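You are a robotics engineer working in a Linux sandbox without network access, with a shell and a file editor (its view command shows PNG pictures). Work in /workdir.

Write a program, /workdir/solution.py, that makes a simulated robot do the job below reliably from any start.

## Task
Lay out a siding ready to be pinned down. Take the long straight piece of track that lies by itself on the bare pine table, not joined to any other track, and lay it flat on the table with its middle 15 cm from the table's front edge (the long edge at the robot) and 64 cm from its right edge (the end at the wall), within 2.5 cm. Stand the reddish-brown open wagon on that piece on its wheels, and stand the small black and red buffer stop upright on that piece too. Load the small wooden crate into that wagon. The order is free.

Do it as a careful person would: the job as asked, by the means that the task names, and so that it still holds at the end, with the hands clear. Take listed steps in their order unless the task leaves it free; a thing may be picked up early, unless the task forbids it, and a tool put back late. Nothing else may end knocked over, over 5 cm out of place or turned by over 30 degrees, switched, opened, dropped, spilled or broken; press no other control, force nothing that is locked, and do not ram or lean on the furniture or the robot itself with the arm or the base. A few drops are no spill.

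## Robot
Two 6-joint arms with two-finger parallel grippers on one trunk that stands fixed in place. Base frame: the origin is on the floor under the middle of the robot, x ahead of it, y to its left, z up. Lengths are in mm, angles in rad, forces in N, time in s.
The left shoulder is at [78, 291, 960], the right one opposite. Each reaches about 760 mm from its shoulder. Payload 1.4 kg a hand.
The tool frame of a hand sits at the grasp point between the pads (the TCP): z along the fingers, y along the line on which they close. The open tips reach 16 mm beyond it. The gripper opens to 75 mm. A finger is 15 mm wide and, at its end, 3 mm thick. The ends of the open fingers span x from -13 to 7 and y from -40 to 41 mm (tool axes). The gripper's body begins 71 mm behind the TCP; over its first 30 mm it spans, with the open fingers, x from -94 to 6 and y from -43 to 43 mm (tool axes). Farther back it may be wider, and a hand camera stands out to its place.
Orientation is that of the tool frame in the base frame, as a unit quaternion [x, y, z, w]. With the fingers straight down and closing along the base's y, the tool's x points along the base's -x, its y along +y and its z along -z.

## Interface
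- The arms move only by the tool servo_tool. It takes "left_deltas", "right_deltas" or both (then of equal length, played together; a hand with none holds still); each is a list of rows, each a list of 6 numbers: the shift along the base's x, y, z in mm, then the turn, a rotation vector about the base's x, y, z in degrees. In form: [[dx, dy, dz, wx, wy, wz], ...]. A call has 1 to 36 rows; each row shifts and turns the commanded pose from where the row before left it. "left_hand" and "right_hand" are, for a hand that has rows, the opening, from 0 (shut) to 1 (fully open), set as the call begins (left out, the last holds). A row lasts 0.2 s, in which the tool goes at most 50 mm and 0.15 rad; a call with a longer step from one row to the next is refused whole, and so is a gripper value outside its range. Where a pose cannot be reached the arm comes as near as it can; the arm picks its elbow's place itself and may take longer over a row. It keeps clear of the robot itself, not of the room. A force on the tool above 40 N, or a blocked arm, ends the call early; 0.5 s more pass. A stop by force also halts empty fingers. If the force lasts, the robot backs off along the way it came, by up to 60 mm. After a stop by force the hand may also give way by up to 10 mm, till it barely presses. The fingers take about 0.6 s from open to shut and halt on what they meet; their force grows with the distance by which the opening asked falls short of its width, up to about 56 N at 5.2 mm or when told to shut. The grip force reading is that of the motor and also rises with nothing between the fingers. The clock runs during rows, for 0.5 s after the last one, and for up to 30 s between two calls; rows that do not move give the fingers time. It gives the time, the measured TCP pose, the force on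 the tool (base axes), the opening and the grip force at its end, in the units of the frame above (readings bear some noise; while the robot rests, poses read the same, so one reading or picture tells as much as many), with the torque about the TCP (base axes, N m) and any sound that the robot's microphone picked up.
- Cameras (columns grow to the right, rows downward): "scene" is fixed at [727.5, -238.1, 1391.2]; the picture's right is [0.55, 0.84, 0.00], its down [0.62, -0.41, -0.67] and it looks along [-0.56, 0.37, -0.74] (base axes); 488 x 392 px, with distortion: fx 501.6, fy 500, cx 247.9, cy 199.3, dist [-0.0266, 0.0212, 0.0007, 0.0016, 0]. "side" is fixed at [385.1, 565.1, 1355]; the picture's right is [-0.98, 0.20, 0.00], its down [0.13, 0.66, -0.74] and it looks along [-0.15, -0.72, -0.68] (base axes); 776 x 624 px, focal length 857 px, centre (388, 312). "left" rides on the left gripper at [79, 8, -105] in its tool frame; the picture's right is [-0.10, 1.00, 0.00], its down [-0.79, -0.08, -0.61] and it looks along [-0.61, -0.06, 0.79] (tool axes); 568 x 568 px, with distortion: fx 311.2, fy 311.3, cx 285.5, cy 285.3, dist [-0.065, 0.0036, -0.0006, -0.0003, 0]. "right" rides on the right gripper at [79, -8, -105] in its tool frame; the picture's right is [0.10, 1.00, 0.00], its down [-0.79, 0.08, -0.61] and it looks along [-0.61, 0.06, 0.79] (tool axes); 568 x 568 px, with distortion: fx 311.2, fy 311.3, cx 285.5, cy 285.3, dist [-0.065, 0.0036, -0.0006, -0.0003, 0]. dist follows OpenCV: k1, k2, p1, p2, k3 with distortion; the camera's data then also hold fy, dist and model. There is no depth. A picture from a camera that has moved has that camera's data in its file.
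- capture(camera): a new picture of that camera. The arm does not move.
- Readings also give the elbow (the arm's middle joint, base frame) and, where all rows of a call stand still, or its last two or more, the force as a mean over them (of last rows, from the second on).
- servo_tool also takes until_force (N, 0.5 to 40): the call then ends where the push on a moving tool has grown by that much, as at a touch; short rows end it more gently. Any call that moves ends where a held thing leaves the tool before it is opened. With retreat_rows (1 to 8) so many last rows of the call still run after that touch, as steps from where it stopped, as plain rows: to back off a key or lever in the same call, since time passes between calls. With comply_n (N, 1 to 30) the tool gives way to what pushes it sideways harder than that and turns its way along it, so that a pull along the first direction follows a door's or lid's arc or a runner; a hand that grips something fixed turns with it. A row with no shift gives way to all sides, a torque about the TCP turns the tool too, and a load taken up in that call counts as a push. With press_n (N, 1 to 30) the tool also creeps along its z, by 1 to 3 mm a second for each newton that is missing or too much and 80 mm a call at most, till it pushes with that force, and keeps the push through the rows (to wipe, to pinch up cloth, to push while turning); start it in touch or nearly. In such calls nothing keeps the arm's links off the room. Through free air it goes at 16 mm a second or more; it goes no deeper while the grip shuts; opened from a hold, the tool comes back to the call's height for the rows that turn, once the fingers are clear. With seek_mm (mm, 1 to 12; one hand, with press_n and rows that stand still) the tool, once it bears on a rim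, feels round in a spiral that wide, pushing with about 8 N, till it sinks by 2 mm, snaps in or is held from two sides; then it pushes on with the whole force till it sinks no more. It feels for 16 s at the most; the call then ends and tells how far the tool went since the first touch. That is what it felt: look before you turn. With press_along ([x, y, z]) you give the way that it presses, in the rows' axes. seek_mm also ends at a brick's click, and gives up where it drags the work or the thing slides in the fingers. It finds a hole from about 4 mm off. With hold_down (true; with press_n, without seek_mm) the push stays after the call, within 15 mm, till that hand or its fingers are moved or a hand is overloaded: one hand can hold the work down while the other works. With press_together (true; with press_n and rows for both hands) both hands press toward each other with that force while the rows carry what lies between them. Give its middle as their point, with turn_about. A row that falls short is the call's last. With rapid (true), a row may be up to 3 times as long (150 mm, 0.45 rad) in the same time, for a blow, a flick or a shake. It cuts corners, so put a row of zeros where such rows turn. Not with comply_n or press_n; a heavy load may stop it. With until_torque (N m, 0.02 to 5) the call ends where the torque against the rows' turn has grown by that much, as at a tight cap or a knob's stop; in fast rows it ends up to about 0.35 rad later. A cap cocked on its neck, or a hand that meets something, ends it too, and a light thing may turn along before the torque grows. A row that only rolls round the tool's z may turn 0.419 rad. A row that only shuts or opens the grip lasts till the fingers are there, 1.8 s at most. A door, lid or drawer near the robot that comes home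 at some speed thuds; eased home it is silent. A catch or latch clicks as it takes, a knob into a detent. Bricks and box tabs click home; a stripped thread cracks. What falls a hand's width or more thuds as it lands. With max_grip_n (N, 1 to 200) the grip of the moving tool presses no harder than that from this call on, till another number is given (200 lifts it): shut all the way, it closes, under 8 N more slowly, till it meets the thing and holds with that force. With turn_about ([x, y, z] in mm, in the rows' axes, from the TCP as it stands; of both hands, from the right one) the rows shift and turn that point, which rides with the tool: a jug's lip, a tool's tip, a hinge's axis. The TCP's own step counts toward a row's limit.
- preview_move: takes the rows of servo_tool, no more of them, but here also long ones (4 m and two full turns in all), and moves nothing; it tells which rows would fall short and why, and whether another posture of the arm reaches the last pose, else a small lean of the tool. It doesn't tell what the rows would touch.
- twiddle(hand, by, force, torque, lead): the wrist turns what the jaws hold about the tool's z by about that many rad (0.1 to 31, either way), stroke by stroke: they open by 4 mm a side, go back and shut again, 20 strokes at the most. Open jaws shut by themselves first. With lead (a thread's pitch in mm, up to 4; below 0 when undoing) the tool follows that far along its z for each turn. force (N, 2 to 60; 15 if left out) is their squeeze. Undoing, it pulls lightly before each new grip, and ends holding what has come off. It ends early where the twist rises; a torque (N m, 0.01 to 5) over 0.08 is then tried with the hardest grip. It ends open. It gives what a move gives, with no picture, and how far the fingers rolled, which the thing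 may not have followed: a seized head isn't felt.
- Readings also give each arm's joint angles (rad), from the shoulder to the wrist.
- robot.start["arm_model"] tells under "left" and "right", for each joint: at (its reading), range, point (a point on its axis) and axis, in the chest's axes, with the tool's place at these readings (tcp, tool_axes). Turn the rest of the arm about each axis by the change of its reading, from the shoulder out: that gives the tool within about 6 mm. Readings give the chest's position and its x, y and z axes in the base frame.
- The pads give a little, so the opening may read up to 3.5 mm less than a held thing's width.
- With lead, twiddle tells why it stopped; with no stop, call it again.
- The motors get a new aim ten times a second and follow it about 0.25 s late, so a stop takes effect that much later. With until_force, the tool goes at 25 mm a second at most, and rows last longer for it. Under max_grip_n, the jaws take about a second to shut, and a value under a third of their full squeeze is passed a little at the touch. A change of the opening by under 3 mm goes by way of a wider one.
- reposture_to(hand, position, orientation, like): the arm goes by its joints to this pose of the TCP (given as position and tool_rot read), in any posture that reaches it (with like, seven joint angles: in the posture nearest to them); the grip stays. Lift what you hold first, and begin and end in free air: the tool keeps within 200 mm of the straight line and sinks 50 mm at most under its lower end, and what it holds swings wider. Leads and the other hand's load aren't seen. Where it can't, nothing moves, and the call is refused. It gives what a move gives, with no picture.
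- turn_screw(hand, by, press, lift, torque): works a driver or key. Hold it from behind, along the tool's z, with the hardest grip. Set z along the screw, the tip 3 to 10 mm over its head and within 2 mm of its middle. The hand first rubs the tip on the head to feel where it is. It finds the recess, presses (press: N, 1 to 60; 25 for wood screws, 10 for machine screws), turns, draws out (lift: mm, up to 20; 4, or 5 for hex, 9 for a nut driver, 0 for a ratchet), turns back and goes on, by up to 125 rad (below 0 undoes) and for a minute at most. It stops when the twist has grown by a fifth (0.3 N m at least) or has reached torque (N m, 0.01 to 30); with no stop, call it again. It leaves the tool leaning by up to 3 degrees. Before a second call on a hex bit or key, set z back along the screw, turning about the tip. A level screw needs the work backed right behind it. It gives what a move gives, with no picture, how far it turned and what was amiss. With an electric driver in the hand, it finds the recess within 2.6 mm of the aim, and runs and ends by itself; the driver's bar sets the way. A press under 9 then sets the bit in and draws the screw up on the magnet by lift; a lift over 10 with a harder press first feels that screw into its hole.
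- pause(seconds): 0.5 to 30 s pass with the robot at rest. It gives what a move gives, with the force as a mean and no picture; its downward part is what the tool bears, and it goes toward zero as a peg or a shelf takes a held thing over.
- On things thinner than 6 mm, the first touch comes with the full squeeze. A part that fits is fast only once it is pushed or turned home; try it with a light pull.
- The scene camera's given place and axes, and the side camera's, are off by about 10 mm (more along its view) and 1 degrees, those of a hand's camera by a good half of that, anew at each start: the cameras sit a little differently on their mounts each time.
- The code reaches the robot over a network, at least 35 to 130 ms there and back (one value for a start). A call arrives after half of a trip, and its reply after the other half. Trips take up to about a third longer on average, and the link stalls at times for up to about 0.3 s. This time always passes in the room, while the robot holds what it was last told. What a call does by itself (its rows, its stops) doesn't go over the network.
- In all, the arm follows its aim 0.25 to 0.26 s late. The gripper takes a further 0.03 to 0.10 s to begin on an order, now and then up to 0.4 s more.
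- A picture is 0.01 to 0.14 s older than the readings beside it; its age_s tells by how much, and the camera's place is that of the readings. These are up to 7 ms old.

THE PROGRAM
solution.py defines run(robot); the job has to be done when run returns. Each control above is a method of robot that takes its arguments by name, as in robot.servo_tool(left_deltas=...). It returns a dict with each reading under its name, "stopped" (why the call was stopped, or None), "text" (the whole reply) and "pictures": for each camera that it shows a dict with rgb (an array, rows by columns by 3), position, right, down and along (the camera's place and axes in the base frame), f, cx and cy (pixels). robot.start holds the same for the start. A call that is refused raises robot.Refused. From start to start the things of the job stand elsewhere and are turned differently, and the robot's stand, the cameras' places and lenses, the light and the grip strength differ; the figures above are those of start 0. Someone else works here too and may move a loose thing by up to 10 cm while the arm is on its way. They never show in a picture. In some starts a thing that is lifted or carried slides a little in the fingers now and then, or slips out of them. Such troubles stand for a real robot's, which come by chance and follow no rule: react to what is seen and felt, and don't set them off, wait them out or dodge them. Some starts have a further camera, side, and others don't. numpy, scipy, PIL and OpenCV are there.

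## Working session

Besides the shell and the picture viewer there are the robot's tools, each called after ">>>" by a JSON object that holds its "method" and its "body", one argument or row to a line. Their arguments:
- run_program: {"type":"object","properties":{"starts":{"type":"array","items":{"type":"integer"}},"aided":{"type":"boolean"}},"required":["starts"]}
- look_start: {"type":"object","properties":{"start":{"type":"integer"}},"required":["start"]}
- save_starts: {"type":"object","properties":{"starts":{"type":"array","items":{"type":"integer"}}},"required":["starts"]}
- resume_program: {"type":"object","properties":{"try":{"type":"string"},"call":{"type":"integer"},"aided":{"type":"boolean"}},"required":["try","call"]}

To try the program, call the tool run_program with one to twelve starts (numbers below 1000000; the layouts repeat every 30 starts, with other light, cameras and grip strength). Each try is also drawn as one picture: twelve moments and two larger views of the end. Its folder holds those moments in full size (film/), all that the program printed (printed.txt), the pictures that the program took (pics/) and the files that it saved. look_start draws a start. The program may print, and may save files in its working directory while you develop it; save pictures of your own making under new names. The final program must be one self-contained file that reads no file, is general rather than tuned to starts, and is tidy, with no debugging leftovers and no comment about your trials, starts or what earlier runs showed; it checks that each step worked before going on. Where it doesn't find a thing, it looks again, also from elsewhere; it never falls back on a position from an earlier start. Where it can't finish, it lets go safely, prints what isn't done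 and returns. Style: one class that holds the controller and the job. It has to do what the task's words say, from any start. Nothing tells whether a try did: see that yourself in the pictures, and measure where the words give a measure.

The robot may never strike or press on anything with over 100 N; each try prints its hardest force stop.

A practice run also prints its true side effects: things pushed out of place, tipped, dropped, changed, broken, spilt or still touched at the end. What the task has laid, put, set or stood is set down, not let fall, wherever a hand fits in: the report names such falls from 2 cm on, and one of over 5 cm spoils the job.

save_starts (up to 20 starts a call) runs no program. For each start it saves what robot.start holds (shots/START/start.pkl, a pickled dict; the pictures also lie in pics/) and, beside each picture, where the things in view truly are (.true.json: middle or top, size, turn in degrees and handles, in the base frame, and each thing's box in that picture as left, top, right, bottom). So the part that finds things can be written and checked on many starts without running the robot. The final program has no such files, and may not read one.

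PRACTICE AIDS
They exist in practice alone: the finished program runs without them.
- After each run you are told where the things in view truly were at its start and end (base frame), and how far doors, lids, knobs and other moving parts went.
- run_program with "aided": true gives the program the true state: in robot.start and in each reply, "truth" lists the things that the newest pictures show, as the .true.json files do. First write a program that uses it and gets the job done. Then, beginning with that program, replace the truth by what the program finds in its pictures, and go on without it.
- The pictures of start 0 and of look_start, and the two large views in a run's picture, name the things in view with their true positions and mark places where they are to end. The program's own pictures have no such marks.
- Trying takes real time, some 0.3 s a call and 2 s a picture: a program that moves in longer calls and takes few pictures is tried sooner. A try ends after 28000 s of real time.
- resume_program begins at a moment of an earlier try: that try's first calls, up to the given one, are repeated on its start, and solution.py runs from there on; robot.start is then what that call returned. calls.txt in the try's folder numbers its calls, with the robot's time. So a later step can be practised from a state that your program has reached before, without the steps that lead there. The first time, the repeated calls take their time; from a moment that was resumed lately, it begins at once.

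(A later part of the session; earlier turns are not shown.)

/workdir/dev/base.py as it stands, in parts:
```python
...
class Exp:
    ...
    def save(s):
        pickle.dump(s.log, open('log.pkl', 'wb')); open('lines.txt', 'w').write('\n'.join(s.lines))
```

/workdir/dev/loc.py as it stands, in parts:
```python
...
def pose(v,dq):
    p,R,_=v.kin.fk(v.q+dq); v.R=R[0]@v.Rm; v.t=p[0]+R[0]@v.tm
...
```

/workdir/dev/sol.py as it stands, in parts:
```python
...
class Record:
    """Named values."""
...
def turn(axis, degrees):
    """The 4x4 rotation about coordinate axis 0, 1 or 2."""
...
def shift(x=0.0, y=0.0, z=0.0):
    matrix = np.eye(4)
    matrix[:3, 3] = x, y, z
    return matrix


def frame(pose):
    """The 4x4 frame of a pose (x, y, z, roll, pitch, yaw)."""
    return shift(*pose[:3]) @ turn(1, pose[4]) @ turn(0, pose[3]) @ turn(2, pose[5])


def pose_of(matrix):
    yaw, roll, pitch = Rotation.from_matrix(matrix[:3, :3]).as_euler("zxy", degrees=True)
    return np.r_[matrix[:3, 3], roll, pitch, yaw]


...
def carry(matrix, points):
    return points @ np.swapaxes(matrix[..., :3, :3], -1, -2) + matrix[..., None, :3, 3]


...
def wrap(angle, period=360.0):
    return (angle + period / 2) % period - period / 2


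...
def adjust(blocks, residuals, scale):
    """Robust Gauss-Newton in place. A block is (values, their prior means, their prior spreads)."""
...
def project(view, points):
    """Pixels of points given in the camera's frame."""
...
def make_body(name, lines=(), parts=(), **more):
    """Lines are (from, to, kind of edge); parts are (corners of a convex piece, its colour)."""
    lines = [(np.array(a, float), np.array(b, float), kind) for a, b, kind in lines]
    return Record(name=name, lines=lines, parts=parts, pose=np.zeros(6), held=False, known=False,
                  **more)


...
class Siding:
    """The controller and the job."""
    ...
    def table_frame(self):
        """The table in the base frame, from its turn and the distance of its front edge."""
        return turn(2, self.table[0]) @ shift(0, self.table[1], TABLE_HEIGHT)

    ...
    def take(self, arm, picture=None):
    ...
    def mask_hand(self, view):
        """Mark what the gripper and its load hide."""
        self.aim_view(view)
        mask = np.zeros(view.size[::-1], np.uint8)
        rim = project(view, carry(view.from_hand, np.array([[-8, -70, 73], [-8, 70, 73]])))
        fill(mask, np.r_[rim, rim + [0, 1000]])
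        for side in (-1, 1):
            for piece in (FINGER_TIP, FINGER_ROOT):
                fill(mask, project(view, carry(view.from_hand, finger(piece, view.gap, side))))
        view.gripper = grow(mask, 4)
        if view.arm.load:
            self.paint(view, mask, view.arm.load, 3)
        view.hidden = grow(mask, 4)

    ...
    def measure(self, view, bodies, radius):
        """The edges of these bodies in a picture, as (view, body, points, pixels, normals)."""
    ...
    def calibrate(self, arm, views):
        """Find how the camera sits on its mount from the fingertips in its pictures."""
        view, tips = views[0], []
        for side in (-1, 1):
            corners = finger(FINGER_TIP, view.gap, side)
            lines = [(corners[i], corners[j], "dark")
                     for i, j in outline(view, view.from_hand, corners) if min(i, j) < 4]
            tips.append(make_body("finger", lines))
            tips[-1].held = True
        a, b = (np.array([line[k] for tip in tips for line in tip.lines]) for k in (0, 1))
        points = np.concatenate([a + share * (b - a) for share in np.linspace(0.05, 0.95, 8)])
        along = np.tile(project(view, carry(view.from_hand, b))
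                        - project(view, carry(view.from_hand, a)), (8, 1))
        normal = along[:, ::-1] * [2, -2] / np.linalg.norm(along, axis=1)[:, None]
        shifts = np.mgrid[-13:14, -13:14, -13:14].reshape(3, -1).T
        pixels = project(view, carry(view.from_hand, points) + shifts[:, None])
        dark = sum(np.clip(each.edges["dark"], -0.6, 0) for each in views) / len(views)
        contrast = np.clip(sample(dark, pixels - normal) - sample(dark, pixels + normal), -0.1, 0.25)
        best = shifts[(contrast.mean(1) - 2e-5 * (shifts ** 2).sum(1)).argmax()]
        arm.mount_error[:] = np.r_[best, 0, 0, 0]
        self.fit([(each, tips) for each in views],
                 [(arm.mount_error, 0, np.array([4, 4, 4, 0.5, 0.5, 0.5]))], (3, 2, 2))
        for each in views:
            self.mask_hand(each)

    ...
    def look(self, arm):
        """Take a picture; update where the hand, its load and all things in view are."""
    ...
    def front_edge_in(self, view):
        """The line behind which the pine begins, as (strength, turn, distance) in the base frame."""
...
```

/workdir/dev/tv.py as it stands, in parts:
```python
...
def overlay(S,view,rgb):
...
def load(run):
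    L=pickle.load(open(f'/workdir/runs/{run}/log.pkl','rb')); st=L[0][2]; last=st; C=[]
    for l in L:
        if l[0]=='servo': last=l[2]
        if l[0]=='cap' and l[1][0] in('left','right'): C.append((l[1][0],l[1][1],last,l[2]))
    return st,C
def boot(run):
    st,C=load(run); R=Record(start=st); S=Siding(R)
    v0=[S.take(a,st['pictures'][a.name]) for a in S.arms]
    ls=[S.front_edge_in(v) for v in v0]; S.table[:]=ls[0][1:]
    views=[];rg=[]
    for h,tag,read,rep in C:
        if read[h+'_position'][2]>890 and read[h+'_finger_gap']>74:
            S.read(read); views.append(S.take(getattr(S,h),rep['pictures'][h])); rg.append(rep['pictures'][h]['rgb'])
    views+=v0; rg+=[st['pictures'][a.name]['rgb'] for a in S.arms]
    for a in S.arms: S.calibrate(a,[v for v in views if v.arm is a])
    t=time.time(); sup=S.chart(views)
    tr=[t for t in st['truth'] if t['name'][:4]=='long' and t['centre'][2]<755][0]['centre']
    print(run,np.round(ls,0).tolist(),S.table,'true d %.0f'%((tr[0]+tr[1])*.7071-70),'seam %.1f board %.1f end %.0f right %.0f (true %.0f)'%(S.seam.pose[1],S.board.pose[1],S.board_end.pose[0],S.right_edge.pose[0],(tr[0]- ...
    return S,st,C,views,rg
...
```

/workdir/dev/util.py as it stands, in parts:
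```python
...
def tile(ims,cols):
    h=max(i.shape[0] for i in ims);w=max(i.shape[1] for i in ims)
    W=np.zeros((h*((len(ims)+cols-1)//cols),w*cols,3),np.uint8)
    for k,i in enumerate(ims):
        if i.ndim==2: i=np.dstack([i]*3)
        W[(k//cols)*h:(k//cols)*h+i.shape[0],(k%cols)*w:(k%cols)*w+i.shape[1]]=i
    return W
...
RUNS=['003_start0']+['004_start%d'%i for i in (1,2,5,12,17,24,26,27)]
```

View /workdir/m.png

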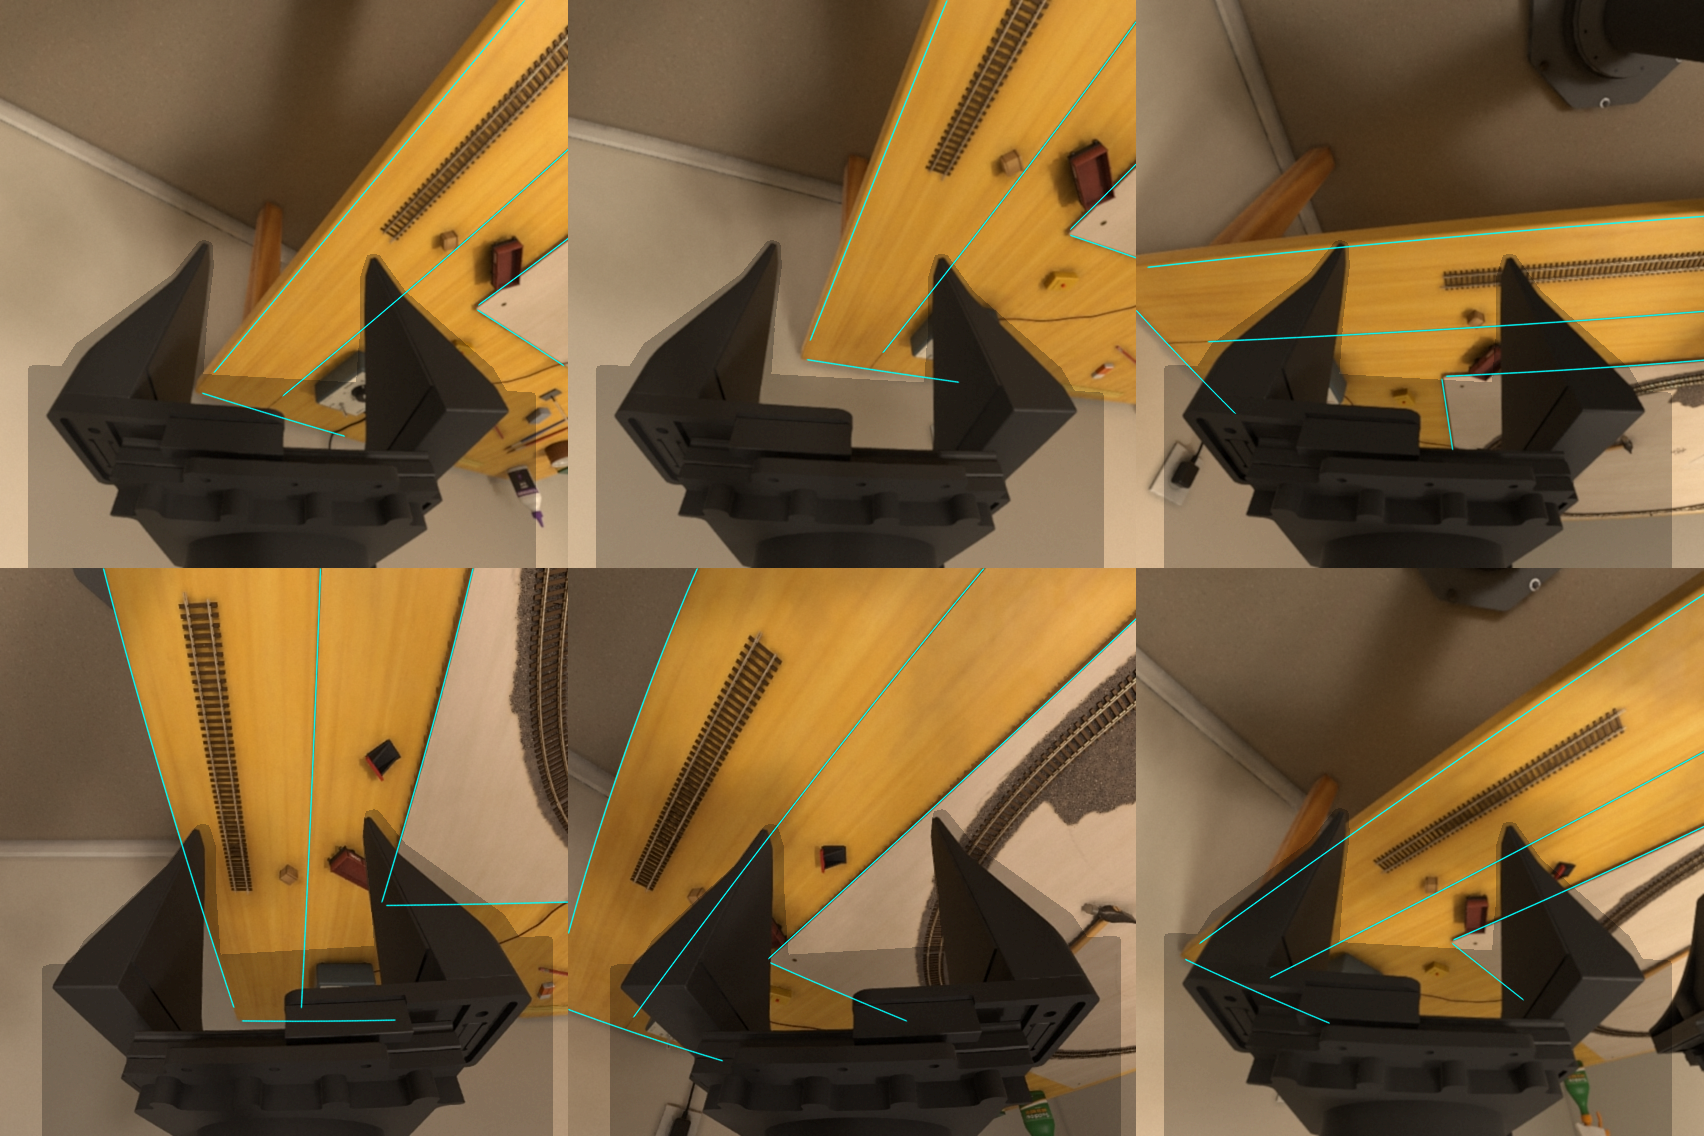

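```bash
cd /workdir/dev; cat > t1.py <<'E'
from tv import *
import json
for s in range(30):
    st=pickle.load(open(f'../shots/{s}/start.pkl','rb')); S=Siding(Record(start=st))
    T=[t for f in('scene','left','right') for t in json.load(open(f'../shots/{s}/pics/000_{f}.true.json'))['things'] if t['name'][:4]=='long' and t['centre'][2]<755][0]['centre']
    v0=[S.take(a,st['pictures'][a.name]) for a in S.arms]
    of=S.fit; sup=[]
    S.fit=lambda *a:sup.append(of(*a))
    for v in v0: S.calibrate(v.arm,[v])
    print(s,'d %.0f'%((T[0]+T[1])*.7071-70),np.round([S.front_edge_in(v) for v in v0]).tolist(),[[c for b,c in x] for x in sup],S.left.mount_error[:3],S.right.mount_error[:3])
E
python3 t1.py
```

```text
0 d 190 [[126.0, -49.0, 190.0], [74.0, -51.0, 242.0]] [[14, 18], [42, 44]] [ 2.7  1.  -0.7] [-1.8  1.2  1.1]
1 d 190 [[175.0, -47.0, 202.0], [91.0, -45.0, 194.0]] [[33, 27], [13, 4]] [ 4.2  4.7 -0.1] [2.6 6.  1.5]
2 d 190 [[88.0, -45.0, 198.0], [75.0, -48.0, 186.0]] [[], [37, 44]] [0. 0. 0.] [ 0.6  2.5 -1.4]
3 d 140 [[76.0, -45.0, 134.0], [64.0, -45.0, 130.0]] [[11], [11]] [-1.8 -1.8 -0.3] [0.8 1.1 0.2]
4 d 140 [[30.0, -44.0, 226.0], [61.0, -44.0, 130.0]] [[14, 26], [14, 2]] [-0.4 -1.8 -1.2] [2.9 4.1 0.9]
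5 d 140 [[130.0, -43.0, 142.0], [103.0, -47.0, 166.0]] [[29, 33], [3]] [-3.4 -0.5  3.2] [4.1 0.6 2.9]
6 d 190 [[140.0, -47.0, 182.0], [56.0, -41.0, 166.0]] [[44, 6], [41, 2]] [-4.7 -1.  -1.3] [-0.8  1.5  0.1]
7 d 140 [[127.0, -43.0, 138.0], [55.0, -45.0, 130.0]] [[11], [14, 27]] [1.  1.1 0.2] [-4.7 -4.8 -2.2]
8 d 140 [[50.0, -47.0, 238.0], [73.0, -48.0, 154.0]] [[44, 39], [4]] [-1.4  2.6  0.8] [0.  1.7 0.7]
9 d 140 [[165.0, -42.0, 146.0], [111.0, -46.0, 150.0]] [[14, 22], [12]] [ 2.2  2.6 -0.1] [-0.6 -0.9 -0.2]
10 d 140 [[120.0, -44.0, 138.0], [60.0, -45.0, 146.0]] [[11], [45, 31]] [3.6 4.4 0.8] [-3.3 -2.1 -0.1]
11 d 140 [[150.0, -45.0, 154.0], [139.0, -50.0, 154.0]] [[13, 8], [39, 26]] [3.9 2.7 0.9] [ 2.7 -0.   1.4]
12 d 190 [[205.0, -44.0, 182.0], [71.0, -47.0, 186.0]] [[8, 5], [38, 2]] [-3.4  3.1 -0.3] [ 0.8  1.  -0. ]
13 d 140 [[40.0, -48.0, 230.0], [100.0, -48.0, 162.0]] [[14, 23], [11]] [-3.7 -0.9  1. ] [0.3 0.5 0.1]
14 d 140 [[72.0, -44.0, 126.0], [77.0, -45.0, 146.0]] [[], [42]] [0. 0. 0.] [-1.4  0.3 -1.1]
15 d 140 [[138.0, -46.0, 158.0], [99.0, -43.0, 110.0]] [[4], [14]] [-0.   0.1  0. ] [2.4 3.7 0.7]
16 d 140 [[91.0, -43.0, 126.0], [98.0, -50.0, 170.0]] [[6, 7], [43, 3]] [ 0.4 -6.2 -2. ] [-2.2 -1.  -1.2]
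17 d 140 [[156.0, -43.0, 130.0], [64.0, -38.0, 54.0]] [[5, 4], [44]] [ 1.7 -5.5  0.6] [-1.4 -0.6 -0.2]
18 d 140 [[154.0, -43.0, 142.0], [77.0, -44.0, 158.0]] [[13, 11], []] [ 3.7 -0.1  0.8] [0. 0. 0.]
19 d 140 [[84.0, -44.0, 126.0], [74.0, -45.0, 134.0]] [[30], [13, 26]] [-1.4 -0.  -0.7] [ 0.  -2.7  0.7]
20 d 140 [[11.0, -40.0, 210.0], [89.0, -44.0, 126.0]] [[44], [43]] [2.9 0.9 0.9] [-3.9  0.8 -1.5]
21 d 190 [[52.0, -42.0, 174.0], [82.0, -48.0, 202.0]] [[12], [45, 36]] [-0.7 -0.7 -0.1] [0.9 0.6 3.4]
22 d 190 [[122.0, -51.0, 206.0], [61.0, -48.0, 210.0]] [[13], [44]] [-1.1 -1.1 -0.2] [-0.7 -2.4 -0.4]
23 d 140 [[165.0, -46.0, 130.0], [84.0, -42.0, 82.0]] [[10, 12], [12]] [-6.4 -1.7 -0.5] [-2.8 -3.4 -0.6]
24 d 140 [[187.0, -48.0, 146.0], [64.0, -43.0, 110.0]] [[41, 3], [9, 11]] [-1.4  0.  -0.1] [-4.   3.2 -0.9]
25 d 140 [[33.0, -45.0, 218.0], [66.0, -45.0, 134.0]] [[7], [10]] [-4.3  3.6 -1.4] [-1.6 -2.  -0.4]
26 d 140 [[113.0, -43.0, 110.0], [83.0, -46.0, 146.0]] [[12, 27], [12, 20]] [-1.5 -0.2  2.9] [3.1 6.  1.1]
27 d 140 [[51.0, -47.0, 226.0], [134.0, -47.0, 158.0]] [[43, 39], [45, 10]] [ 1.8  1.3 -1.2] [-2.6 -0.7  1.4]
28 d 140 [[46.0, -46.0, 230.0], [68.0, -45.0, 114.0]] [[14], [45, 45]] [-2.3 -2.3 -0.4] [-3.  -1.5  2.6]
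29 d 190 [[207.0, -44.0, 182.0], [64.0, -47.0, 182.0]] [[45, 2], [11]] [ 1.2 -0.6  0.3] [-4.7 -5.6 -1. ]
```

```bash
cd /workdir/dev; python3 - <<'E'
s=open('sol.py').read()
s=s.replace("pixels = project(view, carry(view.from_hand, points) + shifts[:, None])","pixels = project(view, carry(view.from_hand, points + shifts[:, None]))")
s=s.replace("np.array([[-8, -70, 73], [-8, 70, 73]])","np.array([[-8, -70, 78], [-8, 70, 78]])")
open('sol.py','w').write(s)
s=open('tv.py').read()
s=s.replace("S.table[:]=ls[0][1:]","S.table[:]=max(ls)[1:]")
open('tv.py','w').write(s)
E
python3 t1.py | cut -d']' -f4- | head -30
cat > t2.py <<'E'
from tv import *
NAME={'long straight track':'track','open wagon':'wagon','buffer stop':'stop','model crate':'crate'}
def truth(S,T):
    out={}
    for t in T:
        if t['name'] in NAME and t['foot_top_z'][0]<757:
            p=pose_of(np.linalg.inv(S.table_frame())@shift(*t['centre'][:2],750)@turn(2,t['yaw'])); out[NAME[t['name']]]=p
    return out
if __name__=='__main__':
  ims=[];keep=[]
  for run in (sys.argv[1:] or RUNS):
    S,st,C,views,rg=boot(run)
    for h,tag,read,rep in C:
        S.read(read); S.robot.capture=lambda camera:rep; t=time.time()
        v=S.look(getattr(S,h)); T=truth(S,rep['truth']); o=''
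        for n in NAME.values():
            b=getattr(S,n)
            if b in v.seen and n in T: d=b.pose-T[n]; o+=f' {n[:2]} {d[0]:5.1f}{d[1]:5.1f}{wrap(d[5],b.period):5.1f}'
            else: o+=f' {n[:2]} '+('   -  ' if b.known else '   ?  ').ljust(15)
        print(h[0],tag[:5].ljust(5),o,''.join(b.name[0]+str(c)+' ' for b,c in v.support),'%.1fs'%(time.time()-t))
        ims.append(overlay(S,v,rep['pictures'][h]['rgb'])[:430])
  save('../m.png',cv2.resize(tile(ims[:12],4),None,fx=.85,fy=.85,interpolation=cv2.INTER_AREA))
E
python3 t2.py 004_start2 004_start26
```

```text
 [[32, 34], [42, 45]] [ 3.   1.9 -5.6] [-1.8  1.2  1.1]
 [[42, 38], [32, 44]] [ 4.1  4.8 -0.2] [ 2.1  6.9 -0.7]
 [[45, 38], [36, 44]] [-0.4 -2.8  1.7] [ 0.6  2.5 -1.4]
 [[32, 42], [44, 43]] [ 0.5 -4.6  2.8] [ 6.9 -2.7 -1.6]
 [[43, 43], [45, 45]] [-0.3 -1.2 -5.3] [0.7 5.4 1.6]
 [[46, 34], [45, 46]] [-3.6 -0.7  4.1] [-1.5 10.2  4.6]
 [[47, 40], [41, 45]] [-8.   1.2  4.4] [-2.9  2.3  2.8]
 [[33, 30], [43, 42]] [ 4.3 -1.8 -0.9] [-4.7 -4.  -5.6]
 [[44, 39], [46, 41]] [-1.5  2.6  0.8] [0.3 0.1 4.5]
 [[43, 42], [44, 33]] [ 2.3  3.3 -4.8] [ 3.5 -3.7 -1.6]
 [[42, 33], [45, 31]] [1.  7.1 1. ] [-3.3 -2.2 -0.1]
 [[33, 30], [45, 43]] [ 5.   2.4 -4.3] [ 2.8 -0.   1.6]
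 [[45, 31], [37, 43]] [ 2.9 -3.4  1.3] [ 2.3  0.4 -3. ]
 [[46, 34], [44, 41]] [-4.2 -1.   3.8] [ 7.2 -3.9 -3.1]
 [[42, 30], [42, 39]] [-0.7 -5.3 11.1] [ 1.9  2.5 -7.2]
 [[44, 31], [45, 32]] [ 8.  -4.7  1.7] [0.2 5.3 2.5]
 [[39, 31], [46, 37]] [-6.3  1.  -3.9] [-3.9 -0.2  2.2]
 [[43, 38], [45, 19]] [-4.9  3.2 -5.7] [-3.5  0.3  3.3]
 [[42, 42], [43, 44]] [ 5.8 -0.4 -8. ] [-0.3 -5.3  7.6]
 [[49, 50], [40, 44]] [-7.8  3.8  9.9] [ 0.1 -2.9  1.5]
 [[43, 43], [47, 47]] [ 5.6 -0.8 -3.7] [-7.6  2.4  5.4]
 [[45, 30], [45, 37]] [ 0.5 -2.5  3.1] [1.  0.6 3.4]
 [[45, 36], [44, 43]] [ 0.1 -2.8  1.9] [ 1.2 -3.1 -2.8]
 [[48, 39], [43, 25]] [-7.  -2.9  7.8] [ 5.  -8.7 -6.3]
 [[47, 43], [38, 40]] [-6.2  3.1  8.4] [ 3.7 -2.2 -0.3]
 [[45, 22], [42, 24]] [ 1.8 -3.7  2.2] [ 6.3 -7.6 -3.8]
 [[37, 27], [46, 44]] [-2.  -0.6  4.9] [3.4 5.  5.7]
 [[43, 39], [45, 36]] [ 1.8  1.3 -1.2] [-3.3 -0.2  3.5]
 [[45, 40], [46, 45]] [-1.1 -3.8  1.1] [-3.  -1.5  2.6]
 [[44, 34], [44, 44]] [ 2.2 -1.1 -1.1] [-8.2 -2.2 -4.5]
004_start2 [[88.0, -45.0, 198.0], [78.0, -47.0, 182.0]] [-44.3 196.3] true d 190 seam 158.4 board 265.3 end 509 right 989 (true 990) [226, 661, 310, 83, 65] 2.0s [-0.4 -2.7  1.8  0.3 -0.1 -0.5]
r corne  tr   6.7  3.5  0.8 wa  -0.8  4.6  1.9 st    ?            cr   1.3  7.1 20.5 p83 b20 b34 t160 w33 c16  0.3s
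r corne  tr   6.7  3.3  0.7 wa   0.1  6.1  1.2 st    ?            cr   1.3  6.8  5.7 p113 b6 b21 r39 t127 w34 c16  0.2s
r corne  tr   0.8  3.7  0.8 wa  -5.4  2.9 -1.2 st    ?            cr  -2.8  8.2 18.1 p86 b29 r26 t136 w19 c10  0.4s
r long   tr   0.8  6.5  0.7 wa    -            st  -0.3  2.4 -0.0 cr    -            f87 p91 b43 t251 b55  0.5s
r model  tr    -            wa   1.1  7.7  0.6 st    -            cr   3.4  6.5  1.1 p169 b58 b18 r18 w30 c35  0.4s
l over   tr   2.7  6.4  0.6 wa  -4.4  5.4  1.3 st  -1.9  2.5 -0.6 cr  -3.5  6.7 13.8 f103 p133 b95 b29 t190 w25 b48 c16  0.3s
l long   tr   2.7  5.9  0.5 wa  -3.6  5.8  0.4 st    -            cr    -            f125 p96 b0 b17 t192 w46  0.4s
l buffe  tr    -            wa  -5.6  2.5  1.4 st  -4.3  2.0  0.8 cr    -            p146 b136 w35 b53  0.3s
004_start26 [[115.0, -43.0, 110.0], [71.0, -45.0, 146.0]] [-45.  144.5] true d 140 seam 159.2 board 265.6 end 449 right 923 (true 939) [239, 695, 351, 153, 102] 2.6s [-2.1 -0.6  5.1 -0.3 -0.   0.2]
r corne  tr  -2.6 -0.1 -0.0 wa  -5.6 -2.5  0.6 st    ?            cr  -5.9 -0.4 12.9 p102 b32 b30 r23 t166 w35 c13  0.7s
r corne  tr  -0.6  0.3 -0.2 wa  -5.1 -2.1 -0.0 st    ?            cr    -            p120 b27 b19 r47 t91 w54  0.3s
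r corne  tr  -2.6 -0.4  0.1 wa    -            st    ?            cr  -7.8  0.3 25.1 p113 b41 b18 r31 t146 c10  0.8s
r long   tr -10.5  1.8 -0.2 wa  -7.9 -0.6  0.1 st  -8.2 -1.3  1.5 cr  -8.5 -0.4 12.9 f106 p55 b34 t224 w67 b58 c20  0.6s
r open   tr -12.4  1.8 -0.3 wa  -4.4  0.4 -2.1 st  -2.6 -1.8  0.1 cr  -1.9 -0.1  1.4 f59 p108 b107 b39 t208 w42 b66 c34  0.3s
r buffe  tr -12.4  2.1 -0.6 wa  -7.9  1.0 -1.8 st  -8.0 -1.6 -0.9 cr  -8.0 -0.4  6.0 f33 p113 b101 t125 w67 b58 c15  0.3s
r model  tr  -8.5 -0.6 -0.5 wa  -7.3  0.0 -2.0 st  -6.9 -1.1  0.7 cr  -6.9 -0.7  4.4 p153 b67 t348 w50 b63 c24  0.3s
l over   tr  -4.6  1.7 -0.3 wa  -3.4 -1.1 -1.3 st  -1.5 -1.8  0.3 cr   0.0 -0.9 -6.1 f113 p118 b100 b43 t145 w45 b39 c23  0.4s
l long   tr  -2.6  1.9 -0.3 wa  -3.6 -2.4  0.2 st  -2.6 -1.8  0.6 cr  -1.7  0.0  3.9 f116 p84 b37 b14 t243 w39 b53 c23  0.3s
l open   tr   5.3  1.3 -0.3 wa  -1.3 -1.5  0.1 st  -0.6 -1.8 -0.3 cr   0.1 -0.6  6.6 f64 p114 b86 b40 t145 w63 b69 c31  0.3s
```

```bash
cd /workdir/dev; cat > t3.py <<'E'
from t2 import *
import copy
np.set_printoptions(precision=2)
D=dict(wl=34.5,ww=15.5,wz0=14.,wz1=28.,cl=9.,cz=16.,bx0=-14.,bx1=-11.,bw=15.,bz0=12.,bz1=17.,sx0=-12.,sx1=14.,sw=11.5,sz=2.,g=8.85,zr=5.,s=162.,b=270.,zb=10.)
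SIG=dict.fromkeys(D,3.); SIG.update(sz=1,zb=1e-3)
D0=dict(D); keys=list(D)
def boxes(D): return dict(wagon=[-D['wl'],D['wl'],-D['ww'],D['ww'],D['wz0'],D['wz1']],crate=[-D['cl'],D['cl'],-D['cl'],D['cl'],0,D['cz']],beam=[D['bx0'],D['bx1'],-D['bw'],D['bw'],D['bz0'],D['bz1']],base=[D['sx0'],D['sx1'],-D['sw'],D['sw'],0,D['sz']])
def warp(name,P,A,B):
    if name=='track': return P*[1,B['g']/A['g'],B['zr']/A['zr']]
    if name=='plank seam': return P+[0,B['s']-A['s'],0]
    if name=='board edge': return P+[0,B['b']-A['b'],0]
    if name=='front edge': return P
    a=np.reshape(boxes(A)[name],(3,2)); b=np.reshape(boxes(B)[name],(3,2))
    return (P-a[:,0])/(a[:,1]-a[:,0])*(b[:,1]-b[:,0])+b[:,0]
data=[]
for run in RUNS:
    S,st,C,views,rg=boot(run)
    tr=[t for t in st['truth'] if t['name'][:4]=='long' and t['centre'][2]<755][0]['centre']
    for h,tag,read,rep in C:
        S.read(read); S.robot.capture=lambda camera:rep
        v=S.look(getattr(S,h)); v.classes=None; v.edges={k:x.astype(np.float16) for k,x in v.edges.items()}
        v.cam=v.from_table.copy(); tab=S.table.copy(); S.table[:]=-45,round(((tr[0]+tr[1])*.70711-70)/50+.2)*50-10; T=truth(S,rep['truth']); S.table[:]=tab
        if len(T)==4 and sum(b in v.seen for b in S.things[1:])>=2:
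            ds=np.mean([T[n][:2]-getattr(S,n).pose[:2] for n in('wagon','stop','crate') if getattr(S,n) in v.seen],0)
            v.cam=v.cam@shift(-ds[0],0,0); data.append((S,v,{n:T[n] for n in T if getattr(S,n) in v.seen},{n:getattr(S,n).pose.copy() for n in T}))
print(len(data))
for it in range(4):
    H=np.diag([1/SIG[k]**2 for k in keys]); g=np.array([(D[k]-D0[k])/SIG[k]**2 for k in keys]); stats=[]
    for S,v,T,E in data:
        e16=v.edges; v.edges={k:x.astype(np.float32) for k,x in e16.items()}
        S.seam.pose[1]=D['s']; S.board.pose[1]=D['b']; B=boxes(D)
        if it==0: v.P={n:E[n]+[T[n][0]-E[n][0] if n=='track' else 0,0,0,0,0,0] for n in T}; v.x=np.zeros(6); v.cam=v.cam@shift(0,0,0); v.first=True
        S.aim_view=lambda v:None
        if it==0:
            sh=np.mean([T[n][0]-E[n][0] for n in T if n!='track'])
            for n in T:
                if n!='track': v.P[n][0]+=sh
        for n in('track','wagon','stop','crate'):
            getattr(S,n).known=n in T
            if n in T: getattr(S,n).pose=v.P[n]
        bodies=[S.front,S.seam,S.board]
        for n,nm,kind in(('wagon','wagon','red'),('crate','crate','tan'),('stop','beam','red'),('stop','base','dark')):
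            if n in T: b=make_body(nm,(),[(box(*B[nm]),kind)]); b.pose=v.P[n]; bodies.append(b)
        if 'track' in T: S.track.lines=make_body('',[((-160,y,D['zr']),(160,y,D['zr']),'rail') for y in(-D['g'],D['g'])]).lines; bodies.append(S.track)
        def aim(): v.from_table=frame(v.x)@v.cam
        for rad in(6,3):
            aim(); Ed=S.measure(v,bodies,rad)
            def res(B=D):
                aim(); return np.concatenate([((project(v,carry(v.from_table@frame(b.pose),warp(b.name,P,D,B)))-px)*nn).sum(1) for _,b,P,px,nn in Ed])
            blocks=[(v.x,0,np.array([20,20,20,3,3,3.]))]+[(v.P[n],v.P[n]+np.r_[T[n][:2]-v.P[n][:2],0,0,0,wrap(T[n][5]-v.P[n][5],getattr(S,n).period)],ON_TABLE*[.5,.5,0,0,0,.5]) for n in T]
            adjust(blocks,res,.6)
        r=res(); J=[];sg=[]
        for val,m,sp in blocks:
            for i in np.flatnonzero(sp): val[i]+=1e-4; J.append((res()-r)/1e-4); val[i]-=1e-4; sg.append((sp[i],val[i]-np.broadcast_to(m,6)[i]))
        n=len(J)
        for k in keys: J.append((res({**D,k:D[k]+1e-4})-r)/1e-4)
        J=np.array(J); w=.25/(1+(r/.6)**2); A=(J*w)@J.T; b=(J*w)@r; sg=np.array(sg); A[:n,:n]+=np.diag(1/sg[:,0]**2); b[:n]+=sg[:,1]/sg[:,0]**2
        K=A[n:,:n]@np.linalg.inv(A[:n,:n]); H+=A[n:,n:]-K@A[:n,n:]; g+=b[n:]-K@b[:n]; stats.append(np.median(abs(r))); v.edges=e16
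    d=-np.linalg.solve(H,g)
    for k,x in zip(keys,d): D[k]+=x
    print({k:round(float(x),2) for k,x in D.items()},np.median(stats).round(3))
print(np.sqrt(np.diag(np.linalg.inv(H))))
E
python3 t3.py
```

```text
003_start0 [[123.0, -49.0, 194.0], [80.0, -51.0, 242.0]] [-53.35 145.89] true d 190 seam 167.3 board 273.2 end 356 right 870 (true 890) [220, 371, 332, 21, 41] 1.5s [ 3.07  1.98 -5.86  0.17  0.12 -0.19]
004_start1 [[169.0, -47.0, 210.0], [95.0, -45.0, 202.0]] [-46.53 198.35] true d 190 seam 164.1 board 272.4 end 511 right 998 (true 990) [209, 569, 295, 103, 63] 2.1s [ 4.07  4.8  -0.17 -0.03  0.03 -0.06]
004_start2 [[88.0, -45.0, 198.0], [78.0, -47.0, 182.0]] [-44.32 196.27] true d 190 seam 158.4 board 265.3 end 509 right 989 (true 990) [226, 661, 310, 83, 65] 2.0s [-0.36 -2.72  1.84  0.31 -0.06 -0.45]
004_start5 [[131.0, -43.0, 138.0], [76.0, -47.0, 174.0]] [-47.3  147.63] true d 140 seam 160.4 board 268.2 end 451 right 927 (true 939) [236, 642, 295, 113, 98] 2.0s [-3.65 -0.67  4.1  -0.38 -0.05  0.27]
004_start12 [[205.0, -44.0, 182.0], [72.0, -47.0, 186.0]] [-44.53 191.3 ] true d 190 seam 162.0 board 269.6 end 404 right 884 (true 890) [222, 587, 358, 121, 83] 2.1s [ 2.85 -3.37  1.29 -0.27 -0.02  0.28]
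004_start17 [[159.0, -43.0, 130.0], [82.0, -37.0, 42.0]] [-45.4  137.49] true d 140 seam 164.6 board 273.7 end 460 right 928 (true 939) [232, 593, 249, 100, 59] 1.9s [-4.87  3.19 -5.86 -0.07 -0.02  0.1 ]
004_start24 [[188.0, -48.0, 142.0], [66.0, -43.0, 110.0]] [-44.77 145.34] true d 140 seam 161.1 board 269.0 end 508 right 984 (true 990) [239, 638, 339, 122, 64] 2.2s [-6.27  3.18  8.52  0.13  0.   -0.21]
004_start26 [[115.0, -43.0, 110.0], [71.0, -45.0, 146.0]] [-44.99 144.46] true d 140 seam 159.2 board 265.6 end 449 right 923 (true 939) [239, 695, 351, 153, 102] 2.2s [-2.1  -0.57  5.09 -0.35 -0.03  0.23]
004_start27 [[51.0, -47.0, 230.0], [135.0, -47.0, 154.0]] [-45.06 140.38] true d 140 seam 158.0 board 264.8 end 392 right 863 (true 890) [111, 799, 333, 80, 86] 2.0s [ 1.87  1.34 -1.33 -0.08 -0.09 -0.12]
63
{'wl': 34.61, 'ww': 15.43, 'wz0': 14.11, 'wz1': 27.13, 'cl': 8.88, 'cz': 16.21, 'bx0': -13.83, 'bx1': -10.73, 'bw': 14.8, 'bz0': 11.89, 'bz1': 16.6, 'sx0': -12.1, 'sx1': 14.17, 'sw': 11.81, 'sz': 2.22, 'g': 8.78, 'zr': 5.73, 's': 163.47, 'b': 270.99, 'zb': 10.0} 0.218
{'wl': 34.63, 'ww': 15.41, 'wz0': 14.28, 'wz1': 27.01, 'cl': 8.81, 'cz': 16.39, 'bx0': -13.85, 'bx1': -10.64, 'bw': 14.71, 'bz0': 12.11, 'bz1': 16.53, 'sx0': -12.31, 'sx1': 14.09, 'sw': 11.89, 'sz': 2.66, 'g': 8.78, 'zr': 5.75, 's': 163.94, 'b': 271.91, 'zb': 10.0} 0.134
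{'wl': 34.67, 'ww': 15.39, 'wz0': 14.37, 'wz1': 27.01, 'cl': 8.78, 'cz': 16.46, 'bx0': -13.96, 'bx1': -10.64, 'bw': 14.68, 'bz0': 12.35, 'bz1': 16.42, 'sx0': -12.58, 'sx1': 13.94, 'sw': 11.9, 'sz': 3.1, 'g': 8.78, 'zr': 5.76, 's': 164.09, 'b': 272.39, 'zb': 10.0} 0.121
{'wl': 34.69, 'ww': 15.38, 'wz0': 14.4, 'wz1': 27.0, 'cl': 8.77, 'cz': 16.45, 'bx0': -14.07, 'bx1': -10.71, 'bw': 14.66, 'bz0': 12.37, 'bz1': 16.3, 'sx0': -12.86, 'sx1': 13.82, 'sw': 11.88, 'sz': 3.43, 'g': 8.78, 'zr': 5.76, 's': 164.15, 'b': 272.6, 'zb': 10.0} 0.12
[0.06 0.04 0.18 0.17 0.05 0.23 0.14 0.15 0.09 0.3  0.27 0.16 0.15 0.06 0.33 0.02 0.22 0.06 0.19 0.  ]
```

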